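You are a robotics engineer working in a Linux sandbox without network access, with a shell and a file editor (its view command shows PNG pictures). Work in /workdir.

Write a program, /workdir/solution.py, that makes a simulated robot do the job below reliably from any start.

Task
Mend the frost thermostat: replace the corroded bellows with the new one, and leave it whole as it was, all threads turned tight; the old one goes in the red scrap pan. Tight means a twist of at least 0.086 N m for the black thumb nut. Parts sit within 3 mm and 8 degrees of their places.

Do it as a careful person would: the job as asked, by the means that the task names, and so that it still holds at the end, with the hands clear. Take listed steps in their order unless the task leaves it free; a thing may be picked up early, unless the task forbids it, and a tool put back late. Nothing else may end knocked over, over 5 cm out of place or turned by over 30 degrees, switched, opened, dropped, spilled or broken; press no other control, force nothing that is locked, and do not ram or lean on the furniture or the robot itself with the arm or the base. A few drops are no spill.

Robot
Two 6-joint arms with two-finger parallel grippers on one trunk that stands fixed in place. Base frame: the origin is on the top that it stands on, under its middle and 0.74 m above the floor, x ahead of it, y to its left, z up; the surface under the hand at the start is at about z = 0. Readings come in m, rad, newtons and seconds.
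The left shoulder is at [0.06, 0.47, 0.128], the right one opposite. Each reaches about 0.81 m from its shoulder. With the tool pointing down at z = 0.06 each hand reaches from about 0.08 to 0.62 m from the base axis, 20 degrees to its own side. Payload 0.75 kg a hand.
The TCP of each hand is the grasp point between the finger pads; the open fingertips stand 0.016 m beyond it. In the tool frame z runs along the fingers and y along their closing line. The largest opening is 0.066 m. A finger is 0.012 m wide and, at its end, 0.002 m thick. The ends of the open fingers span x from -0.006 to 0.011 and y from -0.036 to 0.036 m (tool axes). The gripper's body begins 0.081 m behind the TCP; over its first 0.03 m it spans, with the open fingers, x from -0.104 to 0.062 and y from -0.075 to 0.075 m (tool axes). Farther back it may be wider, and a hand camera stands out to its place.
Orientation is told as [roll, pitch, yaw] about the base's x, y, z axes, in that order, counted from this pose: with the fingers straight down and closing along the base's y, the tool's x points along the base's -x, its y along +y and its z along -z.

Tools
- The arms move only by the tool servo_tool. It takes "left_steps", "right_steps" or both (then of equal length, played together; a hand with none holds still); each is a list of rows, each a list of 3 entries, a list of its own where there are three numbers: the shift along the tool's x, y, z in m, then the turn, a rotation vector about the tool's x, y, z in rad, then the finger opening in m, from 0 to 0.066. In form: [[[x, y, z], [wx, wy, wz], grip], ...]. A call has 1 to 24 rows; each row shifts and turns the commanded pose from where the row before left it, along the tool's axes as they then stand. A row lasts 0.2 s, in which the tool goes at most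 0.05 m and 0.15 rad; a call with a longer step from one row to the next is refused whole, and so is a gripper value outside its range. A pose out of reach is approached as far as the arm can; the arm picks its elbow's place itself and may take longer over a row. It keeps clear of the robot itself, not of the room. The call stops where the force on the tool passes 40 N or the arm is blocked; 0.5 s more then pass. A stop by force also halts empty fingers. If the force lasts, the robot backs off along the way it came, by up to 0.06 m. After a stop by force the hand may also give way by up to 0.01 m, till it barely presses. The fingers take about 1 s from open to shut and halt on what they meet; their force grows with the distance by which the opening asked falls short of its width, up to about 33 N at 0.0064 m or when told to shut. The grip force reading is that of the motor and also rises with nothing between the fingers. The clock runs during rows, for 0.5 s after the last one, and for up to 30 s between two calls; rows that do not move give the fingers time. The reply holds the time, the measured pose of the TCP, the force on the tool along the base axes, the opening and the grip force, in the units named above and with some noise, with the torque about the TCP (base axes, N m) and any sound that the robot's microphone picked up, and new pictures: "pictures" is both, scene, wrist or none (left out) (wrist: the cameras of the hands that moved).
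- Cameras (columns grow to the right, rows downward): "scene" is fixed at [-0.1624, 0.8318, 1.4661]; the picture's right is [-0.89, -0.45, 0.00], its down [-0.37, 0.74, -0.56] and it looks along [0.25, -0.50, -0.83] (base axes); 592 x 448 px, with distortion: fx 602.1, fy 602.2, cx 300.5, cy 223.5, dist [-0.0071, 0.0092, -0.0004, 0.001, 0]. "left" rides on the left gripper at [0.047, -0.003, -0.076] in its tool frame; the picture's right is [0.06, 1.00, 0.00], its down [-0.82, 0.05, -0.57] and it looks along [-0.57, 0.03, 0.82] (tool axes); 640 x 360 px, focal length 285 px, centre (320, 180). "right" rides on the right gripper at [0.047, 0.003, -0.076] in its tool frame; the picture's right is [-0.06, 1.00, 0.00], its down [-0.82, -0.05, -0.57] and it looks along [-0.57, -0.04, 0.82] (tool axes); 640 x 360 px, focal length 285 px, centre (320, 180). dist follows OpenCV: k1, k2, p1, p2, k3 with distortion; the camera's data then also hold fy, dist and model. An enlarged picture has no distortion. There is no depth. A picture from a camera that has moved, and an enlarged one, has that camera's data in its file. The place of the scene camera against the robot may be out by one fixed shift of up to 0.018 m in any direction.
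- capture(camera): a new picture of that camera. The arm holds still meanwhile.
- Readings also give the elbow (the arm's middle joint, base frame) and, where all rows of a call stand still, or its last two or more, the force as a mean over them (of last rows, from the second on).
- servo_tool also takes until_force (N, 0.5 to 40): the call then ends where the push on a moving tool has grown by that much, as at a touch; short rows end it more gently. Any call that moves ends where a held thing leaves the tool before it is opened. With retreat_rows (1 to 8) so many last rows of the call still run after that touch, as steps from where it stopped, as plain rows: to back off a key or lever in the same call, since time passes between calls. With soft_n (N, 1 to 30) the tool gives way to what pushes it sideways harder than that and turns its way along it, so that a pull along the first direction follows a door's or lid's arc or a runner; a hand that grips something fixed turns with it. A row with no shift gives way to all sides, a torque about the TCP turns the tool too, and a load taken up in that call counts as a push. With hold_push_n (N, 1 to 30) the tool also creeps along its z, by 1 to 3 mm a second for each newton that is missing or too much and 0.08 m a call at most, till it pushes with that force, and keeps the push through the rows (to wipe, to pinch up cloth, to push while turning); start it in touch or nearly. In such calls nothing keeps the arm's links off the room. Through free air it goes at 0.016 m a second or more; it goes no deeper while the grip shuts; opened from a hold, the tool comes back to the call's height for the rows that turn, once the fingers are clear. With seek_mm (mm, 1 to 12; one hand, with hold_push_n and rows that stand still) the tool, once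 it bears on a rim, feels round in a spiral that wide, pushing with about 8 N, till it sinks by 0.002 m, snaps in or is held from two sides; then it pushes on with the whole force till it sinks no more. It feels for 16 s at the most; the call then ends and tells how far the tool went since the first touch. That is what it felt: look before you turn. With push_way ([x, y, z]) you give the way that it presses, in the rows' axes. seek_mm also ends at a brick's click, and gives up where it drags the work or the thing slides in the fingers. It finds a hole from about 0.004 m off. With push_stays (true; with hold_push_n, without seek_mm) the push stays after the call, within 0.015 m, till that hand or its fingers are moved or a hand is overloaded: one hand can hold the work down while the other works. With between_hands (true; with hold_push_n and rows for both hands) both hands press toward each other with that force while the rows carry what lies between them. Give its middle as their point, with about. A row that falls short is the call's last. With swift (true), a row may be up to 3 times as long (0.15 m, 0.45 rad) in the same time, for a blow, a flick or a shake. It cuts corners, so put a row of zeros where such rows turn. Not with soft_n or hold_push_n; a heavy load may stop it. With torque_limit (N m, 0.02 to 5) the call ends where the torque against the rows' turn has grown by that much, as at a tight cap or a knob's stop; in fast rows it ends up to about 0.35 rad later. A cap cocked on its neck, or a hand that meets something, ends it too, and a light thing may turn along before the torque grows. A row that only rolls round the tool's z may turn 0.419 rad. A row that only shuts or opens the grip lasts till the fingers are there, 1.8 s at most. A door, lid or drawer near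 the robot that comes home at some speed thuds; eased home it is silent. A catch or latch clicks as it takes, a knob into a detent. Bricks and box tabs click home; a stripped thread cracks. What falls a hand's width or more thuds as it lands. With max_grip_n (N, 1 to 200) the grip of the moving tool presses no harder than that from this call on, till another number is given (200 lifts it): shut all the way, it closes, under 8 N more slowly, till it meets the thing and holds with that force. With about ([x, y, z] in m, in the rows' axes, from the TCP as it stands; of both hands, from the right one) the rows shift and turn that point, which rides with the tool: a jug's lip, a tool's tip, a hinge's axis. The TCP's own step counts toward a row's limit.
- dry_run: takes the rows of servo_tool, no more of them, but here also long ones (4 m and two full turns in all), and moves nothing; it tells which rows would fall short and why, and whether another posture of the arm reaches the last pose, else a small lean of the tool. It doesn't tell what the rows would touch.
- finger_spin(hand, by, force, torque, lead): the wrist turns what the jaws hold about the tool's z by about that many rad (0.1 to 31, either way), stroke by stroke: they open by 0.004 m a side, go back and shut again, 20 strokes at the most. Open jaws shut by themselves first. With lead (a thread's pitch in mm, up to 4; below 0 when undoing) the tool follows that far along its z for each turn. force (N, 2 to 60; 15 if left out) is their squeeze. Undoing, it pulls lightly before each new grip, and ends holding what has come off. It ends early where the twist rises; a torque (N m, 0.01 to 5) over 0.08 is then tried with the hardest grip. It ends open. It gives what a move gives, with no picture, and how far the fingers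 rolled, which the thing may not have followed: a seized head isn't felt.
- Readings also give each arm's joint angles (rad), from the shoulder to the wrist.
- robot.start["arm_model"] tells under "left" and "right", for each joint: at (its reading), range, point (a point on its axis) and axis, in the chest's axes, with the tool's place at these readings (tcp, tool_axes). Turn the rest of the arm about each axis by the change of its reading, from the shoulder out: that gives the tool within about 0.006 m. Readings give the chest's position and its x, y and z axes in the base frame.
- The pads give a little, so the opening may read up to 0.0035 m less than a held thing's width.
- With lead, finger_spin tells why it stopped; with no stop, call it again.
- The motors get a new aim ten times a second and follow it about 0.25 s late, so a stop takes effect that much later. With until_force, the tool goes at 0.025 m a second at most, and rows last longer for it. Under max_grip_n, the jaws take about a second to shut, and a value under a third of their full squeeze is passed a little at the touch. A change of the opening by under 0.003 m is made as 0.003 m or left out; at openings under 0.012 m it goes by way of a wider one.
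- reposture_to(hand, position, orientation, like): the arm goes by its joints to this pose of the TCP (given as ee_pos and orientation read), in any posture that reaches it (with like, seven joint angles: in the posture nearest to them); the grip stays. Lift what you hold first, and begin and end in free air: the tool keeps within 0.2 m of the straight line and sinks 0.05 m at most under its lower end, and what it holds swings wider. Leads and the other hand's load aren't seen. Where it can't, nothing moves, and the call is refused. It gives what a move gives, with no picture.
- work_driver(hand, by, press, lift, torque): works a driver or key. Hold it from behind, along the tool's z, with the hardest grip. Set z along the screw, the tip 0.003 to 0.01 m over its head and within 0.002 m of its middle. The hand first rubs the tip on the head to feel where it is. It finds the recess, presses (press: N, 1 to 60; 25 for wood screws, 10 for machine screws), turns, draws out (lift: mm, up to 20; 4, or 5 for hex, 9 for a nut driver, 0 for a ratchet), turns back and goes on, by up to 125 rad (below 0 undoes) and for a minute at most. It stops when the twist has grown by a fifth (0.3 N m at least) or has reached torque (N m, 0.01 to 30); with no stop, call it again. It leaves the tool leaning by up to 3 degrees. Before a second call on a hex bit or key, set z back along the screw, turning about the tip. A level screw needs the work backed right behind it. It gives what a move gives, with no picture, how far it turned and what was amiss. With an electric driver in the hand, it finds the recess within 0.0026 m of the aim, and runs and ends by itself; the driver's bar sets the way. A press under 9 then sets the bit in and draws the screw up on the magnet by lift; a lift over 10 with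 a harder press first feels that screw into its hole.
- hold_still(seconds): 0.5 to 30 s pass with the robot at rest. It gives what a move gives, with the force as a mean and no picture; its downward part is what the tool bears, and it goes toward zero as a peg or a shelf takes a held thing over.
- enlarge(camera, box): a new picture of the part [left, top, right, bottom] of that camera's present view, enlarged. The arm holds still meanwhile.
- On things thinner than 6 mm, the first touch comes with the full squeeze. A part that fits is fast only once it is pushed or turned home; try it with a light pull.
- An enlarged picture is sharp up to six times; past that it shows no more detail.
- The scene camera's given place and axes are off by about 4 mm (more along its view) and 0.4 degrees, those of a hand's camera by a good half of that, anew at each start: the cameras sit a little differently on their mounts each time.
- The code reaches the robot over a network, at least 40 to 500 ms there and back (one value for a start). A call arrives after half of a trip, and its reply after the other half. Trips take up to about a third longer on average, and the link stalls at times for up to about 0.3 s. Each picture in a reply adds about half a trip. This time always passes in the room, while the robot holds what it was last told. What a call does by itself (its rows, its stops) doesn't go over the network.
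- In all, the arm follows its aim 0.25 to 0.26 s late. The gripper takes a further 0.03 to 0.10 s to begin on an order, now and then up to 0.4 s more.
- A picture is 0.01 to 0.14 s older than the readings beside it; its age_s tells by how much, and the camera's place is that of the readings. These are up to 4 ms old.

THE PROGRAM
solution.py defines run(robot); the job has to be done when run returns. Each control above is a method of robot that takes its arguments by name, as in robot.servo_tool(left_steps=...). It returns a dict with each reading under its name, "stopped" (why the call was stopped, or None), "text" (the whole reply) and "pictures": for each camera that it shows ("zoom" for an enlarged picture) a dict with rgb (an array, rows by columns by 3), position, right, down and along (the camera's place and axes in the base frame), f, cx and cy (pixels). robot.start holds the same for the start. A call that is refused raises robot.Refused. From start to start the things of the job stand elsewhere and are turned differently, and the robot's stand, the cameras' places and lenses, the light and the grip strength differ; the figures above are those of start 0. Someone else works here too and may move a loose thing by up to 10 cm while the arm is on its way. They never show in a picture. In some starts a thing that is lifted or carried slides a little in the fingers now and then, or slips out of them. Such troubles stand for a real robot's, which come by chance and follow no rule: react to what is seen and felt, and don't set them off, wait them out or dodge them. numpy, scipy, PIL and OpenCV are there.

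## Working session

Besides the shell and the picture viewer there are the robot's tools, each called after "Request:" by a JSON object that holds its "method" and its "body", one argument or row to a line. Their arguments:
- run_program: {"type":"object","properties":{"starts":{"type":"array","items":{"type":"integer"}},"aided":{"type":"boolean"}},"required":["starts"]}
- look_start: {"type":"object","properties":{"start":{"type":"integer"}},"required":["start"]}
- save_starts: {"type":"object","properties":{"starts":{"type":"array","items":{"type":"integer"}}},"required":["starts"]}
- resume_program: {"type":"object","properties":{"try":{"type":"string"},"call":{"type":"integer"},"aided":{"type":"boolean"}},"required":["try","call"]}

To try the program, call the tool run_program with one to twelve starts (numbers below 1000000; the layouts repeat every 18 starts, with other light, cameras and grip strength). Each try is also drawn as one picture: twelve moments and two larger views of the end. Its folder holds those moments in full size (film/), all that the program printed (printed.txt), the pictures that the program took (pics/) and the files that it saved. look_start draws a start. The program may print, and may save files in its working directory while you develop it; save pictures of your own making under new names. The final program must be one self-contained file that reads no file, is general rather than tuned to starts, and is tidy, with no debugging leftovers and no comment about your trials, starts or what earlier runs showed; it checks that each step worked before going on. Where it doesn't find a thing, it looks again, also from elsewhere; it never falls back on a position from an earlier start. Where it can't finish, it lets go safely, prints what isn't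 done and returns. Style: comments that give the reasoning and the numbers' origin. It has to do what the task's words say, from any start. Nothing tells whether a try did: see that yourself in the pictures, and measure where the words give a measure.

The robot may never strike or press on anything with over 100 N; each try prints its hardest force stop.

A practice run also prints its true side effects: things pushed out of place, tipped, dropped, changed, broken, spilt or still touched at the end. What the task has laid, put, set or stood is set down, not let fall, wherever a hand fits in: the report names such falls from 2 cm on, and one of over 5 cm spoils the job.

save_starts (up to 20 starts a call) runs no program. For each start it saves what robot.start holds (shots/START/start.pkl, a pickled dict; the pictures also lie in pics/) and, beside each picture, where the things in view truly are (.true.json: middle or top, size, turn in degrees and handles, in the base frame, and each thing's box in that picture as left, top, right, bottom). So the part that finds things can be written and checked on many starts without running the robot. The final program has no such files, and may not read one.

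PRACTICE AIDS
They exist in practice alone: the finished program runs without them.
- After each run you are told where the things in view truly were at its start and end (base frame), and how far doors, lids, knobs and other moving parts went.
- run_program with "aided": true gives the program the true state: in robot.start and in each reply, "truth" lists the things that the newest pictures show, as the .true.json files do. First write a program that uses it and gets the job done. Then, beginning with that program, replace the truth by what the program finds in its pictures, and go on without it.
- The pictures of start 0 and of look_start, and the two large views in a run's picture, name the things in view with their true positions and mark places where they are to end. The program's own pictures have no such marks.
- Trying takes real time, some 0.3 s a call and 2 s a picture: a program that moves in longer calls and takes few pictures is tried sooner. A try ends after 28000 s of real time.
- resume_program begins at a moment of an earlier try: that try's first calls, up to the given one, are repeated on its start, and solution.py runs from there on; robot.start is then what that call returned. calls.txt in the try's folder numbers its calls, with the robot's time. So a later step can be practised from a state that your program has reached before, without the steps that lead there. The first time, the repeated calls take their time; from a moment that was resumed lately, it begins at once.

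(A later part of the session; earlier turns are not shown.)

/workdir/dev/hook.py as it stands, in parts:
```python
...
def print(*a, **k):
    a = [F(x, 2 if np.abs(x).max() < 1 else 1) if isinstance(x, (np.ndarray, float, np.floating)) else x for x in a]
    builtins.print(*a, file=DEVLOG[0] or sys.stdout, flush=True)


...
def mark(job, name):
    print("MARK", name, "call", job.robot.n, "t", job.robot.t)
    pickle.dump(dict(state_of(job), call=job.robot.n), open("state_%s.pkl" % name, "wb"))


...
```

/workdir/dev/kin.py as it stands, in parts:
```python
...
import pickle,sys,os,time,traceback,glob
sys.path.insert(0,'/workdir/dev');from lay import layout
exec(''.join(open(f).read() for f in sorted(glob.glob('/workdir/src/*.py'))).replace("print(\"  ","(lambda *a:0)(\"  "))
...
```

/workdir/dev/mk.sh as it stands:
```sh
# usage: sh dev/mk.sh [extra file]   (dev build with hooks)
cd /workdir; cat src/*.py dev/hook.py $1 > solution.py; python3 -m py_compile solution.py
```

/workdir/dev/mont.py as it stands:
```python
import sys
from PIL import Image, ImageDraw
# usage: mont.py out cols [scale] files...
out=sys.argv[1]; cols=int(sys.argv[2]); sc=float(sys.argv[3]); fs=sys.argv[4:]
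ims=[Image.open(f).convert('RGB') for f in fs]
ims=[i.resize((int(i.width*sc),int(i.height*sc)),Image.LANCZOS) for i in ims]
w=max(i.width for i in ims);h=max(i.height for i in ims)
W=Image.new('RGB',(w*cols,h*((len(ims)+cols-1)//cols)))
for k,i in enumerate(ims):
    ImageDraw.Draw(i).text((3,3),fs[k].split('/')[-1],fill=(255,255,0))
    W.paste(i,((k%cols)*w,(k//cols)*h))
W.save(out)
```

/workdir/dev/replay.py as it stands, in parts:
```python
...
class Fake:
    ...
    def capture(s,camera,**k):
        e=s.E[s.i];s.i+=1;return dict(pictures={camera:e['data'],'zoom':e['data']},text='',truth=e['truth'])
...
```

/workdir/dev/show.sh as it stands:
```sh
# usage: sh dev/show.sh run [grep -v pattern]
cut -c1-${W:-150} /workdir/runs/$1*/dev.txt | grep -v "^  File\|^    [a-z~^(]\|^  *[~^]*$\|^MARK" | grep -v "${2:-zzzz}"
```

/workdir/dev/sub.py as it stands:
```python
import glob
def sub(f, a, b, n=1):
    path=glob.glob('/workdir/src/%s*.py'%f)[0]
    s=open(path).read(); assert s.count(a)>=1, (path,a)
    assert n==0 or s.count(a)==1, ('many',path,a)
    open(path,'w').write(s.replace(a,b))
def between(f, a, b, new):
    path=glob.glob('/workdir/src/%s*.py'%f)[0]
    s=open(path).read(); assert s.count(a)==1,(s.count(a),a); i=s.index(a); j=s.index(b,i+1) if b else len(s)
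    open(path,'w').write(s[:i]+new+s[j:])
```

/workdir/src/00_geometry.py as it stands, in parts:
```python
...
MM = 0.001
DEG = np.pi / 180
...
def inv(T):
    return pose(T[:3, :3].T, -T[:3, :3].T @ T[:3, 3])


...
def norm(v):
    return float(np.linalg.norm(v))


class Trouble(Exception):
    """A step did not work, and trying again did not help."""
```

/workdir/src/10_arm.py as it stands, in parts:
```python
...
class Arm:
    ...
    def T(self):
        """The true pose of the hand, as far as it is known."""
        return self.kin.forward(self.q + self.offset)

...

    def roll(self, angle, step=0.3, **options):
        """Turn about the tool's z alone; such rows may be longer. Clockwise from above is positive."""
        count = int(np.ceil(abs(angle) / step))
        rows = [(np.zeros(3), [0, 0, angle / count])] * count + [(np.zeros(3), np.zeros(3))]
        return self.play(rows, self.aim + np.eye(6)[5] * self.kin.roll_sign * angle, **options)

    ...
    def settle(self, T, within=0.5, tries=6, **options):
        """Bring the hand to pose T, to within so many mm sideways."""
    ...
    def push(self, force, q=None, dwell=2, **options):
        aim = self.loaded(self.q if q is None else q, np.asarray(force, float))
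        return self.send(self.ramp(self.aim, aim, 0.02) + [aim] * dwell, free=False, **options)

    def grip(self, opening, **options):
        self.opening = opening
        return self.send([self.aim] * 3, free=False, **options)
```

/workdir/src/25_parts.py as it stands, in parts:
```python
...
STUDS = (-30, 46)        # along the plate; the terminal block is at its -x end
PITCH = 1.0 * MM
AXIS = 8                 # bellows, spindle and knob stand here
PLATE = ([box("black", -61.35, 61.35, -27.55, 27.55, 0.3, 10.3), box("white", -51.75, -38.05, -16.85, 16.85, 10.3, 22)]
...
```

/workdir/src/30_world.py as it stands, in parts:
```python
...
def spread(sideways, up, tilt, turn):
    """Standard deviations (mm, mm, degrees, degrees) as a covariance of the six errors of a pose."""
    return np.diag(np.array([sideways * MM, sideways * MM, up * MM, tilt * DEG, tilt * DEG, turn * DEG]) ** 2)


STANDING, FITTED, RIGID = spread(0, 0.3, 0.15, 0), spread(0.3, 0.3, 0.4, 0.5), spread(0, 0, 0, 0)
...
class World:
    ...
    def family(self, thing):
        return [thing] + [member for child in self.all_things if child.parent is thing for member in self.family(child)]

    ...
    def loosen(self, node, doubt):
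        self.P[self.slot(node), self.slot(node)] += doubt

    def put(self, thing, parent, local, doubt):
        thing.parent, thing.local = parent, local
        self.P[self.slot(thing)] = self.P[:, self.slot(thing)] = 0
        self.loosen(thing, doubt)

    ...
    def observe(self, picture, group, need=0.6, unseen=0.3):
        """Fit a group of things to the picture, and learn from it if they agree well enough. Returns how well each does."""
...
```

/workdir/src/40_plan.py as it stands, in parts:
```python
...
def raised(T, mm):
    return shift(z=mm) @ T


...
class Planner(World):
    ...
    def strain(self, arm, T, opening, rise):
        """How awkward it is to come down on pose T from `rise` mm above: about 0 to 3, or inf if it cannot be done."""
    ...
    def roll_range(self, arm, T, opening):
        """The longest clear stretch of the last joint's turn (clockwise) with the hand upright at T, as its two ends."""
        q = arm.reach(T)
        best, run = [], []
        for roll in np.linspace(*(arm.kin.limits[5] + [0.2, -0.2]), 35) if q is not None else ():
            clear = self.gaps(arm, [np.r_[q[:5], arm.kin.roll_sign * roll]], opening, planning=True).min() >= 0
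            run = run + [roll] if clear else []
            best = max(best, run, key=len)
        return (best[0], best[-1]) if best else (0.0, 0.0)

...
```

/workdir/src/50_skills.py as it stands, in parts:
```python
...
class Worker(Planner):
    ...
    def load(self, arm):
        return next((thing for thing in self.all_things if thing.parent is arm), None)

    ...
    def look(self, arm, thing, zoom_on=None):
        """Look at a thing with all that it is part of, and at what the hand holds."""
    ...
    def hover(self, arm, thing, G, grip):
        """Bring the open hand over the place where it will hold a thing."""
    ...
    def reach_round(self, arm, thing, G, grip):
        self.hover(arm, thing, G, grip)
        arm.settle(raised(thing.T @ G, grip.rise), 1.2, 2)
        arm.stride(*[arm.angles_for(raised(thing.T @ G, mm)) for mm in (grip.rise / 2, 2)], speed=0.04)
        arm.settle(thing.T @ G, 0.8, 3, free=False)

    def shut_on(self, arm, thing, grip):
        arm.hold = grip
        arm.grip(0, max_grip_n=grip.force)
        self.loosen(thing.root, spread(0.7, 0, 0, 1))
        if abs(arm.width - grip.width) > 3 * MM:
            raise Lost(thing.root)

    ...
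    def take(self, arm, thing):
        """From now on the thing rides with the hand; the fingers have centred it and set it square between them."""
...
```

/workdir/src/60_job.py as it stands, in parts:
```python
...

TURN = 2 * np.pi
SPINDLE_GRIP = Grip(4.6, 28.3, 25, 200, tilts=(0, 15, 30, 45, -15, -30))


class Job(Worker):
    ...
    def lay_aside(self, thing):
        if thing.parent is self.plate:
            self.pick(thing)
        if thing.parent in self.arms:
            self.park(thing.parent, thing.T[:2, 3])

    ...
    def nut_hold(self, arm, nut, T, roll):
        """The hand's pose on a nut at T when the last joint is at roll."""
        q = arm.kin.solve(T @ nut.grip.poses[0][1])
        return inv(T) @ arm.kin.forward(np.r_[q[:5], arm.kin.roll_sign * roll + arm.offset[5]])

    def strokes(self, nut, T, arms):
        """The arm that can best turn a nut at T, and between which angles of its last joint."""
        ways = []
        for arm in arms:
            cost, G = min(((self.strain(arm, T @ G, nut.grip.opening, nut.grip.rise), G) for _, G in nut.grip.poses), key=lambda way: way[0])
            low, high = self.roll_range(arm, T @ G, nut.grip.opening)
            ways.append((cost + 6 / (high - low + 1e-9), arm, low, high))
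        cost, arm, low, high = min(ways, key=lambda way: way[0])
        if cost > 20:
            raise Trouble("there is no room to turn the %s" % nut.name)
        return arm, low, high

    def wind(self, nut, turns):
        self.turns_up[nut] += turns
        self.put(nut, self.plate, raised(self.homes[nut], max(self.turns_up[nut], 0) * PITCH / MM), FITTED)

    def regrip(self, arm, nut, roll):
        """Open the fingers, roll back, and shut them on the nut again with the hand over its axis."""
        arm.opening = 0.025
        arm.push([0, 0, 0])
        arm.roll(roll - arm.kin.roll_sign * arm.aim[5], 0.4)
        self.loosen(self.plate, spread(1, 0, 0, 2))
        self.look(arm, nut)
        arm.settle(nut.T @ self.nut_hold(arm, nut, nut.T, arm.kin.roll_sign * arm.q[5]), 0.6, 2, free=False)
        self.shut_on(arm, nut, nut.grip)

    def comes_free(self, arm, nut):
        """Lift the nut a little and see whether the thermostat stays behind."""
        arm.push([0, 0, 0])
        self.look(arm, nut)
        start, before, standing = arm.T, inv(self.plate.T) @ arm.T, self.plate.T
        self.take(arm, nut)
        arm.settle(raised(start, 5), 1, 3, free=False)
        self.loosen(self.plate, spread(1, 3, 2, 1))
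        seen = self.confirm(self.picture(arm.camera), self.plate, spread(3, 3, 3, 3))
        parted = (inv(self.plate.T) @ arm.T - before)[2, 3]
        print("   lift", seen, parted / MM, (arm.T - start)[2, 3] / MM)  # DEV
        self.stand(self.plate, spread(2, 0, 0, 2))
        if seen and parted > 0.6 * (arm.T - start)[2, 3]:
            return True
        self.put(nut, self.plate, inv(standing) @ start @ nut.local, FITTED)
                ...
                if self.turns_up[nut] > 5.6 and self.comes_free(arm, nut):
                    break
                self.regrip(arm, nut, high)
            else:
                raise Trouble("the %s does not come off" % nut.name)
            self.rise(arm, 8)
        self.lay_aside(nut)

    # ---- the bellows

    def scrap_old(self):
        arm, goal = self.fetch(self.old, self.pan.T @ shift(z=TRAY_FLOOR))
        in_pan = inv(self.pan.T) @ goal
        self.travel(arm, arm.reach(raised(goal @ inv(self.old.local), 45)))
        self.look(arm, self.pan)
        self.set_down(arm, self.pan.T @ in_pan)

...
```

```bash
cd /workdir && W=170 sh dev/show.sh 034 | grep -A75 "STEP 4"
```

```text
STEP 4 undo one nut real 269
  p22 c105 r thermostat [0.83 0.27 0.94 0.81 0.3  0.94] n=276 d=[-3.15 -3.83 -0.56] [-0.06 -0.31  0.28] err [  9.7  -10.75] -0.5 [-1.87 -1.47  1.43  2.19 -1.03 -2.65]
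  p23 c107 r thermostat [0.85 0.24 0.9  0.83 0.3  0.92] n=275 d=[ 0.01 -0.09  0.06] [-0.03 -0.04 -0.1 ] err [  9.73 -10.67] -0.6 [-1.87 -1.47  1.45  2.18 -1.09 -2.7 ]
  p24 c110 r thermostat [0.92 0.44 0.91 0.85 0.63 0.95] n=389 d=[-0.01 -0.2   0.45] [ 0.29  0.07 -0.02] err [  9.66 -10.84] -0.5 [-1.95 -1.32  1.34  2.29 -0.97 -2.82]
   stroke 0.03 [-0.5 -1.9 18.9] [ 0.28 -0.16 -0.02] [-0.23  0.93 18.88] 0.0138
  p25 c120 r thermostat [0.92 0.33 0.88 0.88 0.3  0.94] n=385 d=[-0.24  1.49  0.29] [0.12 0.34 0.54] err [  9.38 -11.16] -1.0 [-1.89 -1.24  1.31  2.23 -0.73 -2.73]
   stroke 0.83 [ 3.3  6.9 13.2] [-0.12  0.   -0.06] [ 0.17 -0.34 19.07] 0.0138
  p26 c128 r thermostat [0.9  0.35 0.86 0.88 0.3  0.93] n=390 d=[ 0.41 -0.88 -0.01] [ 0.02  0.1  -0.3 ] err [  8.57 -10.87] -0.3 [-1.89 -1.2   1.27  2.22 -0.65 -2.7 ]
   stroke 1.63 [-1.9 -4.6  7.2] [ 0.38  0.03 -0.07] [-0.08 -0.09 18.15] 0.0138
  p27 c138 r thermostat [0.93 0.35 0.87 0.88 0.3  0.95] n=390 d=[ 0.37 -0.7  -0.04] [ 0.03  0.09 -0.05] err [  8.92 -11.53] -0.4 [-1.88 -1.17  1.22  2.21 -0.57 -2.69]
   stroke 2.44 [ 1.7  1.7 10.8] [-0.15  0.07 -0.04] [-0.04 -0.3  18.56] 0.0139
  p28 c145 r thermostat [0.94 0.35 0.86 0.87 0.3  0.95] n=388 d=[ 0.49 -0.58 -0.13] [0.02 0.03 0.31] err [  8.47 -11.11] -1.1 [-1.89 -1.16  1.19  2.22 -0.52 -2.69]
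   stroke 3.26 [ 2.1  4.  12.4] [-0.22 -0.01 -0.03] [ 0.2   0.39 18.04] 0.0146
  p29 c153 r thermostat [0.91 0.35 0.88 0.87 0.3  0.94] n=378 d=[ 0.71 -0.12 -0.26] [ 0.01 -0.02 -0.18] err [  8.52 -10.61] -0.3 [-1.9  -1.16  1.14  2.25 -0.49 -2.69]
   stroke 4.10 [ 2.1  4.2 12.3] [-0.21  0.15 -0.07] [ 0.14  0.5  18.99] 0.0148
  p30 c158 r thermostat [0.78 0.3  0.3  0.59 0.3  0.81] n=209 d=[ 0.37 -0.7  -0.31] [-0.14  0.04 -0.6 ] err [  8.28 -11.05] -0.8 [-1.86 -1.19  1.11  2.13 -0.47 -2.75]
  p31 c162 r thermostat [0.84 0.3  0.3  0.3  0.84] n=196 d=[ 0.46 -0.52  3.56] [-1.08  1.18 -0.03] err [  7.97 -10.49] -0.8 [-1.85 -1.19  1.12  2.1  -0.51 -2.73]
   lift True -0.12824081917221786 4.031028763772093
  p32 c166 r thermostat [0.92 0.33 0.9  0.86 0.3  0.95] n=383 d=[-0.38  1.98  0.43] [0.18 0.04 0.38] err [  7.9  -11.14] -0.5 [-1.83 -1.19  1.21  2.2  -0.47 -2.65]
   stroke 4.69 [ 0.3 -0.4 10.2] [ 0.06  0.13 -0.06] [ 0.08  2.01 18.96] 0.0139
  p33 c174 r thermostat [0.8  0.3  0.3  0.55 0.3  0.82] n=204 d=[ 0.63  0.09 -0.35] [-0.17  0.07 -0.98] err [  7.27 -11.62] -1.4 [-1.77 -1.22  1.18  2.09 -0.45 -2.69]
  p34 c178 r thermostat [0.8 0.3 0.3 0.3 0.8] n=189 d=[-0.35  0.19 -0.21] [-0.49  0.55 -0.23] err [  7.34 -11.36] -0.6 [-1.77 -1.21  1.18  2.08 -0.42 -2.69]
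   lift True 4.9857951876005755 5.006952420663457
  p35 c182 r thumb nut FAIL [0.53 0.53] n=24 d=[-0.  0. -0.] [0. 0. 0.] err [  9.07 -11.19] -103.9 [-1.77 -1.21  1.18  2.08 -0.42 -2.69]
  p35 c182 r thumb nut FAIL [0.54 0.54] n=23 d=[-0.  0. -0.] [0. 0. 0.] err [  9.07 -11.19] -103.9 [-1.77 -1.21  1.18  2.08 -0.42 -2.69]
  p36 c189 r thumb nut [0.78 0.78] n=36 d=[-0.64  1.09  0.32] [0.05 0.04 0.02] err [  8.68 -10.85] -104.8 [-1.79 -1.14  1.1   2.07 -0.46 -2.69]
STEP 5 undo the other nut real 462
  p37 c191 r thermostat [0.85 0.19 0.85 0.77 0.9 ] n=269 d=[ 0.88 -1.44 -1.31] [-0.13 -0.74  0.87] err [  7.19 -10.4 ] -0.2 [-1.96 -1.32  1.18  2.42 -0.89 -2.54]
  p38 c194 r thermostat [0.75 0.19 0.89 0.81 0.88] n=235 d=[-0.46  0.32  0.1 ] [ 0.22 -0.15 -0.39] err [  6.94 -10.04] -0.5 [-2.05 -1.31  1.21  2.63 -0.89 -2.81]
   stroke 0.09 [ 0.2 -1.3 17.3] [ 0.33 -0.18 -0.07] [ 0.25 -0.15 17.54] 0.0138
  p39 c205 r thermostat [0.41 0.2  0.86 0.87 0.88] n=320 d=[-0.26  0.26  0.19] [ 0.11  0.05 -0.78] err [  6.85 -10.04] -1.3 [-2.06 -1.29  1.21  2.66 -0.8  -2.79]
   stroke 0.98 [ 0.3  3.1 12.1] [-0.04  0.04 -0.05] [ 0.18 -0.06 18.7 ] 0.0138
  p40 c215 r thermostat [0.56 0.12 0.83 0.86 0.88] n=311 d=[ 0.59 -0.13 -0.03] [ 0.01 -0.01 -0.43] err [ 6.83 -9.58] -0.7 [-2.06 -1.29  1.21  2.67 -0.8  -2.79]
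   stroke 1.88 [ 3.6  7.  15.5] [-0.27  0.15 -0.08] [ 0.34  0.39 18.25] 0.0138
  p41 c225 r thermostat [0.41 0.12 0.81 0.85 0.87] n=305 d=[ 0.24 -0.1  -0.03] [-0.    0.02 -0.05] err [ 6.78 -9.88] -0.8 [-2.06 -1.29  1.2   2.66 -0.78 -2.78]
   stroke 2.75 [ 1.4  2.8 11.6] [-0.01 -0.05 -0.02] [ 0.31  1.21 18.03] 0.0138
  p42 c235 r thermostat [0.56 0.12 0.83 0.87 0.86] n=313 d=[ 0.63 -0.37 -0.05] [-0.    0.    0.44] err [ 6.53 -9.54] -0.3 [-2.06 -1.29  1.19  2.66 -0.77 -2.77]
   stroke 3.59 [ 0.3 -1.2 11.8] [ 0.22 -0.08 -0.02] [ 0.5  -0.06 18.35] 0.0138
  p43 c245 r thermostat [0.56 0.15 0.82 0.87 0.88] n=305 d=[ 0.66 -0.27 -0.04] [ 0.   -0.01 -0.22] err [  6.37 -10.18] -0.6 [-2.05 -1.29  1.18  2.66 -0.77 -2.77]
   stroke 4.43 [ 4.   9.3 16.5] [-0.3   0.13 -0.05] [ 0.6   1.27 17.86] 0.0138
  p44 c252 r thermostat [0.73 0.4  0.85 0.45 0.79] n=352 d=[ 0.52  0.24 -0.11] [-0.15 -0.09 -0.13] err [ 6.93 -9.28] -1.5 [-2.03 -1.3   1.17  2.6  -0.87 -2.91]
  p45 c256 r thermostat [0.86 0.57 0.84 0.87] n=327 d=[1.66 0.09 3.8 ] [-0.83 -0.48 -0.73] err [ 6.3  -9.55] -1.2 [-2.02 -1.3   1.18  2.63 -0.94 -2.94]
   lift True -0.6187154536473061 3.520288679874639
  p46 c260 r thermostat [0.49 0.14 0.83 0.87 0.89] n=304 d=[-1.44  1.05  0.28] [0.13 0.01 0.41] err [ 6.68 -9.59] -0.8 [-2.06 -1.33  1.28  2.69 -0.92 -2.97]
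   stroke 5.14 [ 3.   3.6 13.4] [-0.22  0.15 -0.03] [ 0.4  -0.83 18.47] 0.0138
  p47 c268 r thermostat [0.86 0.2  0.85 0.46 0.81] n=351 d=[ 0.25 -1.09 -0.09] [-0.22 -0.13 -0.63] err [ 7.18 -9.63] -1.5 [-2.04 -1.36  1.3   2.62 -1.06 -2.88]
  p48 c270 r thermostat [0.82 0.34 0.86 0.85] n=336 d=[ 1.39 -0.67  0.43] [-0.61 -0.25 -0.31] err [ 6.98 -9.72] -0.9 [-2.04 -1.37  1.3   2.63 -1.14 -2.85]
   lift True 5.406126478614867 6.116645498436212
  p49 c274 r thumb nut [0.57 0.57] n=25 d=[-0.21  0.26 -1.51] [-0.37 -0.25 -0.  ] err [ 5.04 -9.7 ] -52.9 [-2.04 -1.32  1.34  2.63 -1.23 -2.87]
  p50 c281 r thumb nut [0.79 0.79] n=37 d=[0.57 0.61 0.48] [-0.01 -0.03 -0.01] err [ 4.41 -9.4 ] -52.5 [-2.1  -1.27  1.35  2.61 -1.26 -2.92]
STEP 6 take off the bridge real 636
  p51 c283 r thermostat [0.49 0.67 0.87 0.68] n=467 d=[ 0.18  1.2  -0.16] [0.15 0.01 0.99] err [ 7.31 -9.81] -0.2 [-2.06 -1.3   1.36  2.7  -1.15 -2.6 ]
  p52 c292 r bridge [0.8 0.8] n=185 d=[-0.12  0.91  0.43] [-0.57  0.26 -0.05] err [ 6.2  -9.51] -1.3 [-2.06 -1.31  1.35  2.7  -1.13 -2.59]
  p52 c292 r thermostat [0.76 0.71 0.79] n=156 d=[ 2.07  0.25 -1.61] [-0.35 -0.08 -0.56] err [ 7.58 -9.8 ] -0.0 [-1.92 -1.42  1.26  2.46 -1.2  -3.01]
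  p53 c300 r thermostat [0.77 0.55 0.74] n=250 d=[-0.24 -0.45 -0.82] [-0.25 -0.01 -0.31] err [ 7.72 -9.55] -0.3 [-1.88 -1.53  1.29  2.25 -1.28 -2.87]
  p53 c300 r bridge [0.93 0.93] n=228 d=[-0.11  0.02  0.39] [-0.06  0.04 -0.08] err [ 6.59 -8.47] -0.5 [-1.87 -1.53  1.34  2.21 -1.37 -2.87]
STEP 7 put the old bellows in the pan real 663
  p54 c302 r thermostat [0.81 0.75 0.82] n=206 d=[0.08 0.98 2.8 ] [ 0.02 -0.07  0.3 ] err [ 7.95 -9.28] -0.3 [-1.81 -1.35  1.66  2.29 -1.87 -2.55]
  p55 c310 r corroded bellows [0.85 0.85] n=81 d=[-0.76  0.52 -1.4 ] [ 0.03  0.51 -0.  ] err [ 0.83 -6.15] -0.4 [-1.81 -1.32  1.69  2.29 -1.92 -2.56]
  p55 c310 r scrap pan FAIL [0.1 0.1] n=189 d=[-0.  0. -0.] [ 0. -0. -0.] err [ 16.51 -30.43] 174.0 [-1.81 -1.32  1.69  2.29 -1.92 -2.56]
  p55 c310 r scrap pan FAIL [0.08 0.08] n=197 d=[-0.  0. -0.] [ 0. -0. -0.] err [ 16.51 -30.43] 174.0 [-1.81 -1.32  1.69  2.29 -1.92 -2.56]
Traceback (most recent call last):
<run_path>.Lost: the scrap pan is not where it was

END calls 310 pictures 55 real 680
```

```bash
cd /workdir && cat > dev/mkstate.py <<'E'
# python3 dev/mkstate.py run picture_number... -> state_pN.pkl from the picture log
import pickle,sys,glob
d=glob.glob('/workdir/runs/%s*'%sys.argv[1])[0]
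f=open(d+'/log.pkl','rb')
while True:
    try: e=pickle.load(f)
    except EOFError: break
    if str(e['number']) in sys.argv[2:]:
        pickle.dump(dict(e['state'],call=e['call']),open(d+'/state_p%d.pkl'%e['number'],'wb'))
        print(e['number'],'call',e['call'],[t for t in e['truth'] if 'nut' in t['name'] or 'plate' in t['name']])
E
python3 dev/mkstate.py 039 12 13 14 15 16 18; sed -n 160,184p runs/039*/calls.txt | cut -c1-150
```

```text
12 call 160 [{'name': 'thermostat wall plate', 'centre': [0.249, -0.102, 0.025], 'size': [0.124, 0.056, 0.049], 'yaw': -71.0, 'tilt': 0, 'foot_top_z': [0.0, 0.049]}, {'name': 'black thumb nut', 'centre': [0.239, -0.073, 0.05], 'size': [0.016, 0.016, 0.01], 'yaw': 29.0, 'tilt': 0, 'foot_top_z': [0.045, 0.055]}, {'name': 'black thumb nut', 'centre': [0.264, -0.145, 0.046], 'size': [0.016, 0.016, 0.01], 'yaw': -71.0, 'tilt': 0, 'foot_top_z': [0.041, 0.051]}]
13 call 167 [{'name': 'thermostat wall plate', 'centre': [0.246, -0.102, 0.025], 'size': [0.124, 0.056, 0.049], 'yaw': -69.0, 'tilt': 0, 'foot_top_z': [0.0, 0.049]}, {'name': 'black thumb nut', 'centre': [0.235, -0.074, 0.051], 'size': [0.016, 0.016, 0.01], 'yaw': -15.0, 'tilt': 0, 'foot_top_z': [0.046, 0.056]}]
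14 call 170 [{'name': 'thermostat wall plate', 'centre': [0.245, -0.103, 0.025], 'size': [0.124, 0.056, 0.049], 'yaw': -68.0, 'tilt': 0, 'foot_top_z': [0.0, 0.049]}, {'name': 'black thumb nut', 'centre': [0.235, -0.074, 0.056], 'size': [0.016, 0.016, 0.01], 'yaw': -15.0, 'tilt': 1, 'foot_top_z': [0.051, 0.061]}]
15 call 175 [{'name': 'thermostat wall plate', 'centre': [0.246, -0.102, 0.025], 'size': [0.124, 0.056, 0.049], 'yaw': -69.0, 'tilt': 0, 'foot_top_z': [0.0, 0.049]}, {'name': 'black thumb nut', 'centre': [0.235, -0.074, 0.051], 'size': [0.016, 0.016, 0.01], 'yaw': -16.0, 'tilt': 0, 'foot_top_z': [0.046, 0.056]}]
16 call 182 [{'name': 'thermostat wall plate', 'centre': [0.212, -0.1, 0.025], 'size': [0.124, 0.056, 0.049], 'yaw': -126.0, 'tilt': 0, 'foot_top_z': [0.0, 0.049]}, {'name': 'black thumb nut', 'centre': [0.23, -0.076, 0.051], 'size': [0.016, 0.016, 0.01], 'yaw': -71.0, 'tilt': 0, 'foot_top_z': [0.046, 0.056]}, {'name': 'black thumb nut', 'centre': [0.185, -0.137, 0.046], 'size': [0.016, 0.016, 0.01], 'yaw': -126.0, 'tilt': 0, 'foot_top_z': [0.041, 0.051]}]
18 call 187 [{'name': 'thermostat wall plate', 'centre': [0.212, -0.1, 0.025], 'size': [0.124, 0.056, 0.049], 'yaw': -126.0, 'tilt': 0, 'foot_top_z': [0.0, 0.049]}, {'name': 'black thumb nut', 'centre': [0.23, -0.076, 0.051], 'size': [0.016, 0.016, 0.01], 'yaw': -71.0, 'tilt': 0, 'foot_top_z': [0.046, 0.056]}]
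160 357.6 s capture
161 359.4 s servo_tool
162 361.1 s servo_tool
163 362.6 s servo_tool
164 364.4 s servo_tool
165 368.7 s servo_tool
166 370.8 s servo_tool
167 371.0 s capture
168 372.9 s servo_tool
169 374.6 s servo_tool
170 374.8 s capture
171 376.6 s servo_tool
172 378.3 s servo_tool
173 379.8 s servo_tool
174 383.6 s servo_tool
175 383.8 s capture
176 385.6 s servo_tool
177 387.3 s servo_tool
178 388.8 s servo_tool
179 391.1 s servo_tool
180 395.4 s servo_tool
181 397.2 s servo_tool
182 397.4 s capture
183 399.8 s servo_tool
184 402.1 s servo_tool
```

```bash
cd /workdir
cat > dev/r1.py <<'E'
RESUME, FIRST, LAST = ("039_start13", "p12"), 0, 0
def nt(job, arm, tag):
    job.robot.capture(camera=arm.name)
    n = min([t for t in job.robot.truth if "nut" in t["name"]], key=lambda t: -t["centre"][2]); p = [t for t in job.robot.truth if "plate" in t["name"]][0]
    print("  ", tag, "c%d" % job.robot.n, "nut", n["centre"], n["yaw"], n["tilt"], "plate", p["centre"], p["yaw"], p["tilt"], "tz %.2f" % arm.torque[2], "w %.4f" % arm.width)
    return n["centre"][2] > 0.0535 and p["foot_top_z"][1] < 0.0502
def extra(job):
    nut = job.nuts[0]; arm = job.arms[1]
    job.loosen(job.plate, spread(2, 0, 0, 2)); job.look(arm, nut)
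    arm.settle(nut.T @ job.nut_hold(arm, nut, nut.T, arm.kin.roll_sign * arm.q[5]), 0.5, 3, free=False)
    job.shut_on(arm, nut, nut.grip)
    nt(job, arm, "gripped")
    for k in range(8):
        arm.push([0, 0, -6]); arm.roll(-40 * DEG, 0.35, torque_limit=0.15); arm.push([0, 0, 0])
        start = arm.T
        arm.settle(raised(start, 5), 1, 3, free=False)
        free = nt(job, arm, "lift %d" % k)
        arm.settle(start, 1, 3, free=False)
        if free: break
    nt(job, arm, "down")
    arm.push([0, 0, -6]); arm.roll(-40 * DEG, 0.35, torque_limit=0.15); nt(job, arm, "back, never released"); arm.push([0, 0, 0])
    start = arm.T
    arm.settle(raised(start, 5), 1, 3, free=False); nt(job, arm, "lift"); arm.settle(start, 1, 3, free=False)
    job.regrip(arm, nut, 2.8); nt(job, arm, "regripped")
    start = arm.T
    arm.settle(raised(start, 5), 1, 3, free=False); nt(job, arm, "lift"); arm.settle(start, 1, 3, free=False)
    arm.push([0, 0, -6]); arm.roll(-90 * DEG, 0.35, torque_limit=0.15); nt(job, arm, "back"); arm.push([0, 0, 0])
    start = arm.T
    arm.settle(raised(start, 5), 1, 3, free=False); nt(job, arm, "lift"); arm.settle(start, 1, 3, free=False)
    arm.push([0, 0, -6]); arm.roll(60 * DEG, 0.35, torque_limit=0.15); nt(job, arm, "forward")
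    arm.roll(-120 * DEG, 0.35, torque_limit=0.15); nt(job, arm, "back"); arm.push([0, 0, 0])
    start = arm.T
    arm.settle(raised(start, 5), 1, 3, free=False); nt(job, arm, "lift"); arm.settle(start, 1, 3, free=False)
E
sh dev/mk.sh dev/r1.py; python3 dev/mont.py /tmp/m.png 2 0.7 runs/039*/v_013* runs/039*/v_014*
```

```text
(no output)
```

Request:
{"method": "resume_program", "body": {
  "try": "039_start13",
  "call": 160,
  "aided": true
}}

```text
start 13: the program ran to its end; ended at 494 s after 91 calls; force stops 0; side effects: none; picture: runs/040_start13/film.png
truly, at the start (base frame, m): thermostat wall plate middle [0.26, -0.099, 0.025], turned -76.0 degrees; new bellows middle [0.159, 0.18, 0.015], turned -76.0 degrees; vented cover middle [0.26, -0.099, 0.034], turned -76.0 degrees; temperature knob middle [0.262, -0.107, 0.067], turned -76.0 degrees; red scrap pan top [0.24, -0.32, 0.004], turned -90.0 degrees; scrap pan middle [0.24, -0.32, 0.015], turned -90.0 degrees; leaflet middle [0.477, -0.041, 0.133], turned -85.0 degrees
truly, at the end (base frame, m): thermostat wall plate middle [0.238, -0.1, 0.025], turned -52.0 degrees; new bellows middle [0.159, 0.18, 0.015], turned -76.0 degrees; switch bridge middle [0.243, -0.106, 0.051], turned -52.0 degrees; black thumb nut middle [0.219, -0.076, 0.051], turned -10.0 degrees; vented cover middle [0.254, 0.039, 0.024], turned -165.0 degrees; temperature knob middle [0.17, -0.107, 0.01], turned -77.0 degrees; corroded bellows middle [0.243, -0.106, 0.022], turned -52.0 degrees; red scrap pan top [0.24, -0.32, 0.004], turned -90.0 degrees; leaflet middle [0.477, -0.041, 0.133], turned -85.0 degrees; scrap pan middle [0.24, -0.32, 0.015], turned -90.0 degrees; spares tray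 middle [0.159, 0.18, 0.012], turned -76.0 degrees
EXC <run_path>.Lost: the thermostat is not where it was
```

```bash
cd /workdir && W=190 sh dev/show.sh 040
```

```text
  p1 c162 r thermo 0.84 n=343 d=-0.5,-1.7,-0.1 1.8 e 2,-1,-0 -0
   gripped c167 nut [0.24, -0.072, 0.05] 30.0 0 plate [0.249, -0.101, 0.025] -71.0 0 tz 0.00 w 0.0146
   lift 0 c174 nut [0.239, -0.072, 0.054] 68.0 2 plate [0.248, -0.1, 0.027] -72.0 2 tz -0.01 w 0.0146
   lift 1 c184 nut [0.236, -0.074, 0.053] 98.0 2 plate [0.245, -0.102, 0.027] -71.0 2 tz -0.01 w 0.0139
   lift 2 c194 nut [0.234, -0.077, 0.054] 136.0 1 plate [0.243, -0.105, 0.029] -72.0 1 tz 0.01 w 0.0138
   lift 3 c201 nut [0.233, -0.077, 0.055] 174.0 0 plate [0.242, -0.106, 0.028] -72.0 1 tz 0.00 w 0.0138
   lift 4 c211 nut [0.23, -0.078, 0.054] -148.0 2 plate [0.239, -0.106, 0.027] -72.0 2 tz 0.00 w 0.0138
   lift 5 c220 nut [0.228, -0.078, 0.055] -108.0 1 plate [0.238, -0.107, 0.029] -71.0 1 tz -0.01 w 0.0138
   lift 6 c228 nut [0.226, -0.081, 0.055] -69.0 1 plate [0.236, -0.109, 0.029] -71.0 1 tz -0.01 w 0.0138
   lift 7 c234 nut [0.224, -0.081, 0.057] -30.0 1 plate [0.235, -0.11, 0.025] -70.0 0 tz 0.03 w 0.0138
   down c237 nut [0.225, -0.081, 0.051] -30.0 0 plate [0.235, -0.109, 0.025] -70.0 0 tz 0.00 w 0.0138
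   [239] servo_tool stopped in row 3 (right hand): the torque grew by the amount asked; the commanded pose is now the measured one | stopped in row 3 (right hand): the torque grew by the amo
   back, never released c240 nut [0.224, -0.082, 0.051] -11.0 0 plate [0.242, -0.106, 0.025] -53.0 0 tz 0.03 w 0.0139
   lift c245 nut [0.22, -0.078, 0.062] -11.0 3 plate [0.238, -0.1, 0.034] -53.0 3 tz -0.04 w 0.0139
  p2 c251 r thermo FAIL 0.07 n=235 d=-0.0,-0.0,0.0 0.0 e 14,-2,-0 -19
  p2 c251 r thermo FAIL 0.27 n=239 d=-0.0,-0.0,0.0 0.0 e 14,-2,-0 -19
Traceback (most recent call last):
<run_path>.Lost: the thermostat is not where it was

END calls 251 pictures 2 real 168
```

View /tmp/m.png

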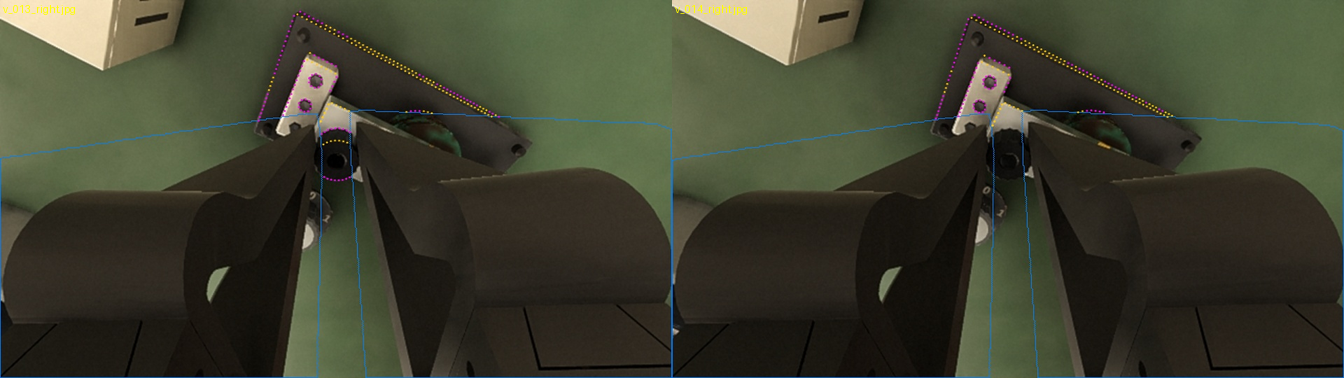

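```bash
cd /workdir && cat > dev/nt.py <<'E'
def nt(job, arm, tag):
    job.robot.capture(camera=arm.name)
    try:
        n = min([t for t in job.robot.truth if "nut" in t["name"]], key=lambda t: norm(np.array(t["centre"][:2]) - arm.T[:2, 3])); p = [t for t in job.robot.truth if "plate" in t["name"]][0]
    except Exception:
        print("  ", tag, "not seen"); return
    print("  ", tag, "c%d" % job.robot.n, "nut", n["centre"], "rel %.0f" % ((n["yaw"] - p["yaw"]) % 360), n["tilt"], "plate", p["centre"], p["yaw"], p["tilt"], "tz %.2f" % arm.torque[2], "F", arm.force, "w %.4f" % arm.width)
def lift(job, arm, mm=5):
    arm.push([0, 0, 0]); start = arm.T
    arm.settle(raised(start, mm), 1, 3, free=False); nt(job, arm, "lift"); arm.settle(start, 1, 3, free=False)
E
cat dev/nt.py - > dev/r1.py <<'E'
RESUME, FIRST, LAST = ("039_start13", "p12"), 0, 0
def extra(job):
    nut = job.nuts[0]; arm = job.arms[1]
    job.loosen(job.plate, spread(2, 0, 0, 2)); job.look(arm, nut)
    arm.settle(nut.T @ job.nut_hold(arm, nut, nut.T, arm.kin.roll_sign * arm.q[5]), 0.5, 3, free=False)
    job.shut_on(arm, nut, nut.grip)
    arm.push([0, 0, -6]); arm.roll(-180 * DEG, 0.35, torque_limit=0.15); nt(job, arm, "5.8")
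    job.regrip(arm, nut, 2.8); mark(job, "a")
    arm.push([0, 0, -6]); arm.roll(-300 * DEG, 0.35, torque_limit=0.15); nt(job, arm, "6.6")
    lift(job, arm); nt(job, arm, "down"); lift(job, arm)
    arm.push([0, 0, -6]); arm.roll(90 * DEG, 0.35, torque_limit=0.15); nt(job, arm, "forward")
    lift(job, arm)
    arm.push([0, 0, -6]); arm.roll(-100 * DEG, 0.35, torque_limit=0.15); nt(job, arm, "back")
    lift(job, arm)
    arm.push([0, 0, -6]); arm.roll(300 * DEG, 0.35, torque_limit=0.15); nt(job, arm, "forward")
    arm.roll(-320 * DEG, 0.35, torque_limit=0.15); nt(job, arm, "back")
    lift(job, arm)
E
sh dev/mk.sh dev/r1.py
```

```text
(no output)
```

Request:
{"method": "resume_program", "body": {
  "try": "039_start13",
  "call": 160,
  "aided": true
}}

```text
start 13: the program ran to its end; ended at 456 s after 64 calls; force stops 0; side effects: fr nut0 is still touched; picture: runs/041_start13/film.png
truly, at the start (base frame, m): thermostat wall plate middle [0.26, -0.099, 0.025], turned -76.0 degrees; new bellows middle [0.159, 0.18, 0.015], turned -76.0 degrees; vented cover middle [0.26, -0.099, 0.034], turned -76.0 degrees; temperature knob middle [0.262, -0.107, 0.067], turned -76.0 degrees; red scrap pan top [0.24, -0.32, 0.004], turned -90.0 degrees; scrap pan middle [0.24, -0.32, 0.015], turned -90.0 degrees; leaflet middle [0.477, -0.041, 0.133], turned -85.0 degrees
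truly, at the end (base frame, m): thermostat wall plate middle [0.237, -0.103, 0.025], turned -65.0 degrees; new bellows middle [0.159, 0.18, 0.015], turned -76.0 degrees; switch bridge middle [0.241, -0.11, 0.051], turned -65.0 degrees; black thumb nut middle [0.23, -0.079, 0.055], turned 167.0 degrees; vented cover middle [0.254, 0.039, 0.024], turned -165.0 degrees; temperature knob middle [0.17, -0.107, 0.01], turned -77.0 degrees; corroded bellows middle [0.241, -0.11, 0.022], turned -65.0 degrees; red scrap pan top [0.24, -0.32, 0.004], turned -90.0 degrees; leaflet middle [0.477, -0.041, 0.133], turned -85.0 degrees; scrap pan middle [0.24, -0.32, 0.015], turned -90.0 degrees; spares tray middle [0.159, 0.18, 0.012], turned -76.0 degrees
```

```bash
cd /workdir && W=190 sh dev/show.sh 041; grep MARK runs/041*/dev.txt
```

```text
  p1 c162 r thermo 0.84 n=343 d=-0.4,-1.8,-0.1 1.8 e 2,-1,-0 -0
   5.8 c169 nut [0.239, -0.072, 0.051] rel 278 0 plate [0.249, -0.101, 0.025] -70.0 0 tz -0.01 F 2.3,5.6,11.2 w 0.0146
  p2 c172 r thermo 0.85 n=348 d=-0.3,-0.8,-0.1 0.6 e 2,-1,-0 -1
   6.6 c178 nut [0.237, -0.073, 0.051] rel 209 1 plate [0.248, -0.101, 0.025] -70.0 0 tz -0.09 F 2.3,5.0,11.6 w 0.0138
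   lift c182 nut [0.237, -0.072, 0.056] rel 208 1 plate [0.247, -0.103, 0.025] -69.0 0 tz -0.03 F -1.1,-1.8,-0.3 w 0.0138
   down c186 nut [0.237, -0.072, 0.054] rel 208 1 plate [0.247, -0.103, 0.025] -69.0 0 tz -0.04 F 0.1,-0.2,9.0 w 0.0138
   lift c190 nut [0.237, -0.072, 0.059] rel 208 1 plate [0.247, -0.103, 0.025] -69.0 0 tz -0.05 F 4.4,7.5,1.4 w 0.0138
   forward c196 nut [0.236, -0.073, 0.054] rel 118 2 plate [0.247, -0.103, 0.025] -69.0 0 tz 0.10 F 1.5,-0.7,8.9 w 0.0138
   lift c200 nut [0.235, -0.073, 0.06] rel 118 2 plate [0.247, -0.103, 0.025] -69.0 0 tz -0.05 F 4.5,10.3,-2.6 w 0.0138
   back c204 nut [0.235, -0.078, 0.054] rel 217 1 plate [0.247, -0.103, 0.025] -69.0 0 tz -0.02 F 3.2,3.4,12.0 w 0.0138
   lift c209 nut [0.233, -0.078, 0.06] rel 216 2 plate [0.247, -0.103, 0.025] -69.0 0 tz 0.00 F -0.3,-3.3,0.1 w 0.0138
   forward c215 nut [0.228, -0.077, 0.054] rel 277 2 plate [0.247, -0.103, 0.025] -69.0 0 tz 0.00 F -0.8,1.2,5.6 w 0.0138
   back c217 nut [0.232, -0.079, 0.054] rel 232 3 plate [0.237, -0.103, 0.025] -65.0 0 tz -0.08 F -0.3,-1.9,5.4 w 0.0138
   lift c222 nut [0.23, -0.079, 0.059] rel 232 3 plate [0.237, -0.103, 0.025] -65.0 0 tz -0.03 F 3.7,8.4,-3.4 w 0.0138
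END calls 224 pictures 2 real 92
MARK 0 call 161 t 359.0
MARK a call 175 t 380.5
```

```bash
cd /workdir
python3 - <<'E'
import sys; sys.path.insert(0,'/workdir/dev')
from sub import *
sub('25',"PITCH = 1.0 * MM\n","PITCH, THREAD = 0.8 * MM, 6.05      # an M5 thread; turns from tight to free\n")
between('60',"    def strokes(self","    # ---- the bellows",'''    def strokes(self, nut, T, arms):
        """The arm that can best turn a nut at T, and between which angles of its last joint."""
        ways = []
        for arm in arms:
            cost, G = min(((self.strain(arm, T @ G, nut.grip.opening, nut.grip.rise), G) for _, G in nut.grip.poses), key=lambda way: way[0])
            low, high = self.roll_range(arm, T @ G, nut.grip.opening)
            half = (high - low) // FLAT * FLAT / 2
            ways.append((cost + 3 / (half + 1e-9), arm, (low + high) / 2 - half, (low + high) / 2 + half))
        cost, arm, low, high = min(ways, key=lambda way: way[0])
        if cost > 20:
            raise Trouble("there is no room to turn the %s" % nut.name)
        return arm, low, high

    def twist(self, arm, nut, angle, press, **options):
        """One stroke, clockwise if positive. The press keeps the thermostat from turning along. Tells if the nut stuck."""
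        arm.push([0, 0, -press])
        before = arm.q[5]
        stuck = arm.roll(angle, **options)
        self.turns_up[nut] -= arm.kin.roll_sign * (arm.q[5] - before) / TURN
        print("   stroke %.2f" % self.turns_up[nut], arm.force, arm.torque, (inv(nut.T) @ arm.T)[:3, 3] / MM, "%.4f" % arm.width)  # DEV
        self.put(nut, self.plate, raised(self.homes[nut], np.clip(self.turns_up[nut], 0, THREAD) * PITCH / MM), FITTED)
        self.loosen(self.plate, spread(1.5, 0, 0, 6 if stuck else 2))
        return bool(stuck)

    def regrip(self, arm, nut, roll):
        """Open the fingers, roll back, and shut them on the nut again with the hand over its axis."""
        arm.opening = 0.025
        arm.push([0, 0, 0])
        arm.roll(roll - arm.kin.roll_sign * arm.aim[5], 0.4)
        self.look(arm, nut)
        arm.settle(nut.T @ self.nut_hold(arm, nut, nut.T, arm.kin.roll_sign * arm.q[5]), 0.5, 3, free=False)
        self.shut_on(arm, nut, nut.grip)

    def comes_away(self, arm, thing, mm):
        """Lift a part so many mm and see whether the thermostat stays behind. If not, lower it again."""
        arm.push([0, 0, 0])
        self.look(arm, thing)
        start, place, standing = arm.T, thing.local, self.plate.T
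        self.take(arm, thing)
        arm.settle(raised(start, mm), 1.5, 3, free=False)
        # The same picture is fitted with the thermostat on the table, and with it hanging from the hand.
        picture, fits = self.picture(arm.camera), []
        for T, doubt in ((arm.T @ inv(start) @ standing, spread(1.5, 0.5, 3, 2)), (standing, STANDING + spread(2, 0, 0, 2))):
            self.put(self.plate, None, T, doubt)
            fits.append(self.observe(picture, self.family(self.plate), need=2)[-1])
        print("   lift", np.array(fits), (arm.T - start)[2, 3] / MM)  # DEV
        if fits[1] > fits[0]:
            return True
        self.put(thing, self.plate, place, FITTED)
        arm.settle(start, 1, 3, free=False)
        return False

    def unscrew(self, nut):
        if nut.parent is self.plate:
            arm, low, high = self.strokes(nut, nut.T, self.arms)
            self.hover(arm, nut, self.nut_hold(arm, nut, nut.T, max(low, high - np.pi)), nut.grip)
            self.reach_round(arm, nut, self.nut_hold(arm, nut, nut.T, high), nut.grip)
            self.shut_on(arm, nut, nut.grip)
            while self.turns_up[nut] < THREAD + 3:
                # The thread has to end in the middle of a stroke: a nut that is let go on the stud's tip catches again.
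                stroke, to_go = high - low, (THREAD - self.turns_up[nut]) * TURN
                if 0.6 * stroke < to_go < 1.4 * stroke:
                    stroke = max(round((to_go - stroke / 2) / FLAT), 1) * FLAT
                if self.turns_up[nut] < 0.1:
                    self.twist(arm, nut, -stroke, 15)
                elif self.twist(arm, nut, -stroke, 6, torque_limit=0.15):
                    raise Trouble("the %s sticks" % nut.name)
                if self.turns_up[nut] > THREAD and self.comes_away(arm, nut, 12):
                    break
                self.regrip(arm, nut, high)
            else:
                raise Trouble("the %s does not come off" % nut.name)
        self.lay_aside(nut)

''')
sub('60',"TURN = 2 * np.pi\n","TURN = 2 * np.pi\nFLAT = TURN / 8          # the nut grips like an octagon; after whole eighths the fingers land on flats again\n")
sub('10',"def roll(self, angle, step=0.3, **options)","def roll(self, angle, step=0.35, **options)")
sub('40',"arm.kin.limits[5] + [0.2, -0.2]","arm.kin.limits[5] + [0.25, -0.25]")
E
cat > dev/r1.py <<'E'
RESUME, FIRST, LAST = ("039_start13", "4"), 4, 9
E
sh dev/mk.sh dev/r1.py; grep MARK runs/039*/dev.txt
```

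```text
MARK 3 call 71 t 154.3
MARK 4 call 103 t 231.8
```

Request:
{"method": "resume_program", "body": {
  "try": "039_start13",
  "call": 103,
  "aided": true
}}

```text
start 13: the program ran to its end; ended at 710 s after 239 calls; force stops 0; side effects: none; picture: runs/042_start13/film.png
truly, at the start (base frame, m): thermostat wall plate middle [0.26, -0.099, 0.025], turned -76.0 degrees; new bellows middle [0.159, 0.18, 0.015], turned -76.0 degrees; vented cover middle [0.26, -0.099, 0.034], turned -76.0 degrees; temperature knob middle [0.262, -0.107, 0.067], turned -76.0 degrees; red scrap pan top [0.24, -0.32, 0.004], turned -90.0 degrees; scrap pan middle [0.24, -0.32, 0.015], turned -90.0 degrees; leaflet middle [0.477, -0.041, 0.133], turned -85.0 degrees
truly, at the end (base frame, m): thermostat wall plate middle [0.249, -0.105, 0.025], turned -73.0 degrees; new bellows middle [0.251, -0.112, 0.022], turned 0.0 degrees; switch bridge middle [0.161, -0.187, 0.018], turned 17.0 degrees; black thumb nut middle [0.304, -0.04, 0.005], turned -66.0 degrees; black thumb nut middle [0.308, -0.191, 0.005], turned -75.0 degrees; vented cover middle [0.253, 0.038, 0.024], turned -166.0 degrees; temperature knob middle [0.17, -0.107, 0.01], turned -77.0 degrees; corroded bellows middle [0.243, -0.318, 0.015], turned -90.0 degrees; red scrap pan top [0.24, -0.32, 0.004], turned -90.0 degrees; scrap pan middle [0.24, -0.32, 0.015], turned -90.0 degrees; leaflet middle [0.477, -0.041, 0.133], turned -85.0 degrees; spares tray middle [0.159, 0.18, 0.012], turned -76.0 degrees
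```

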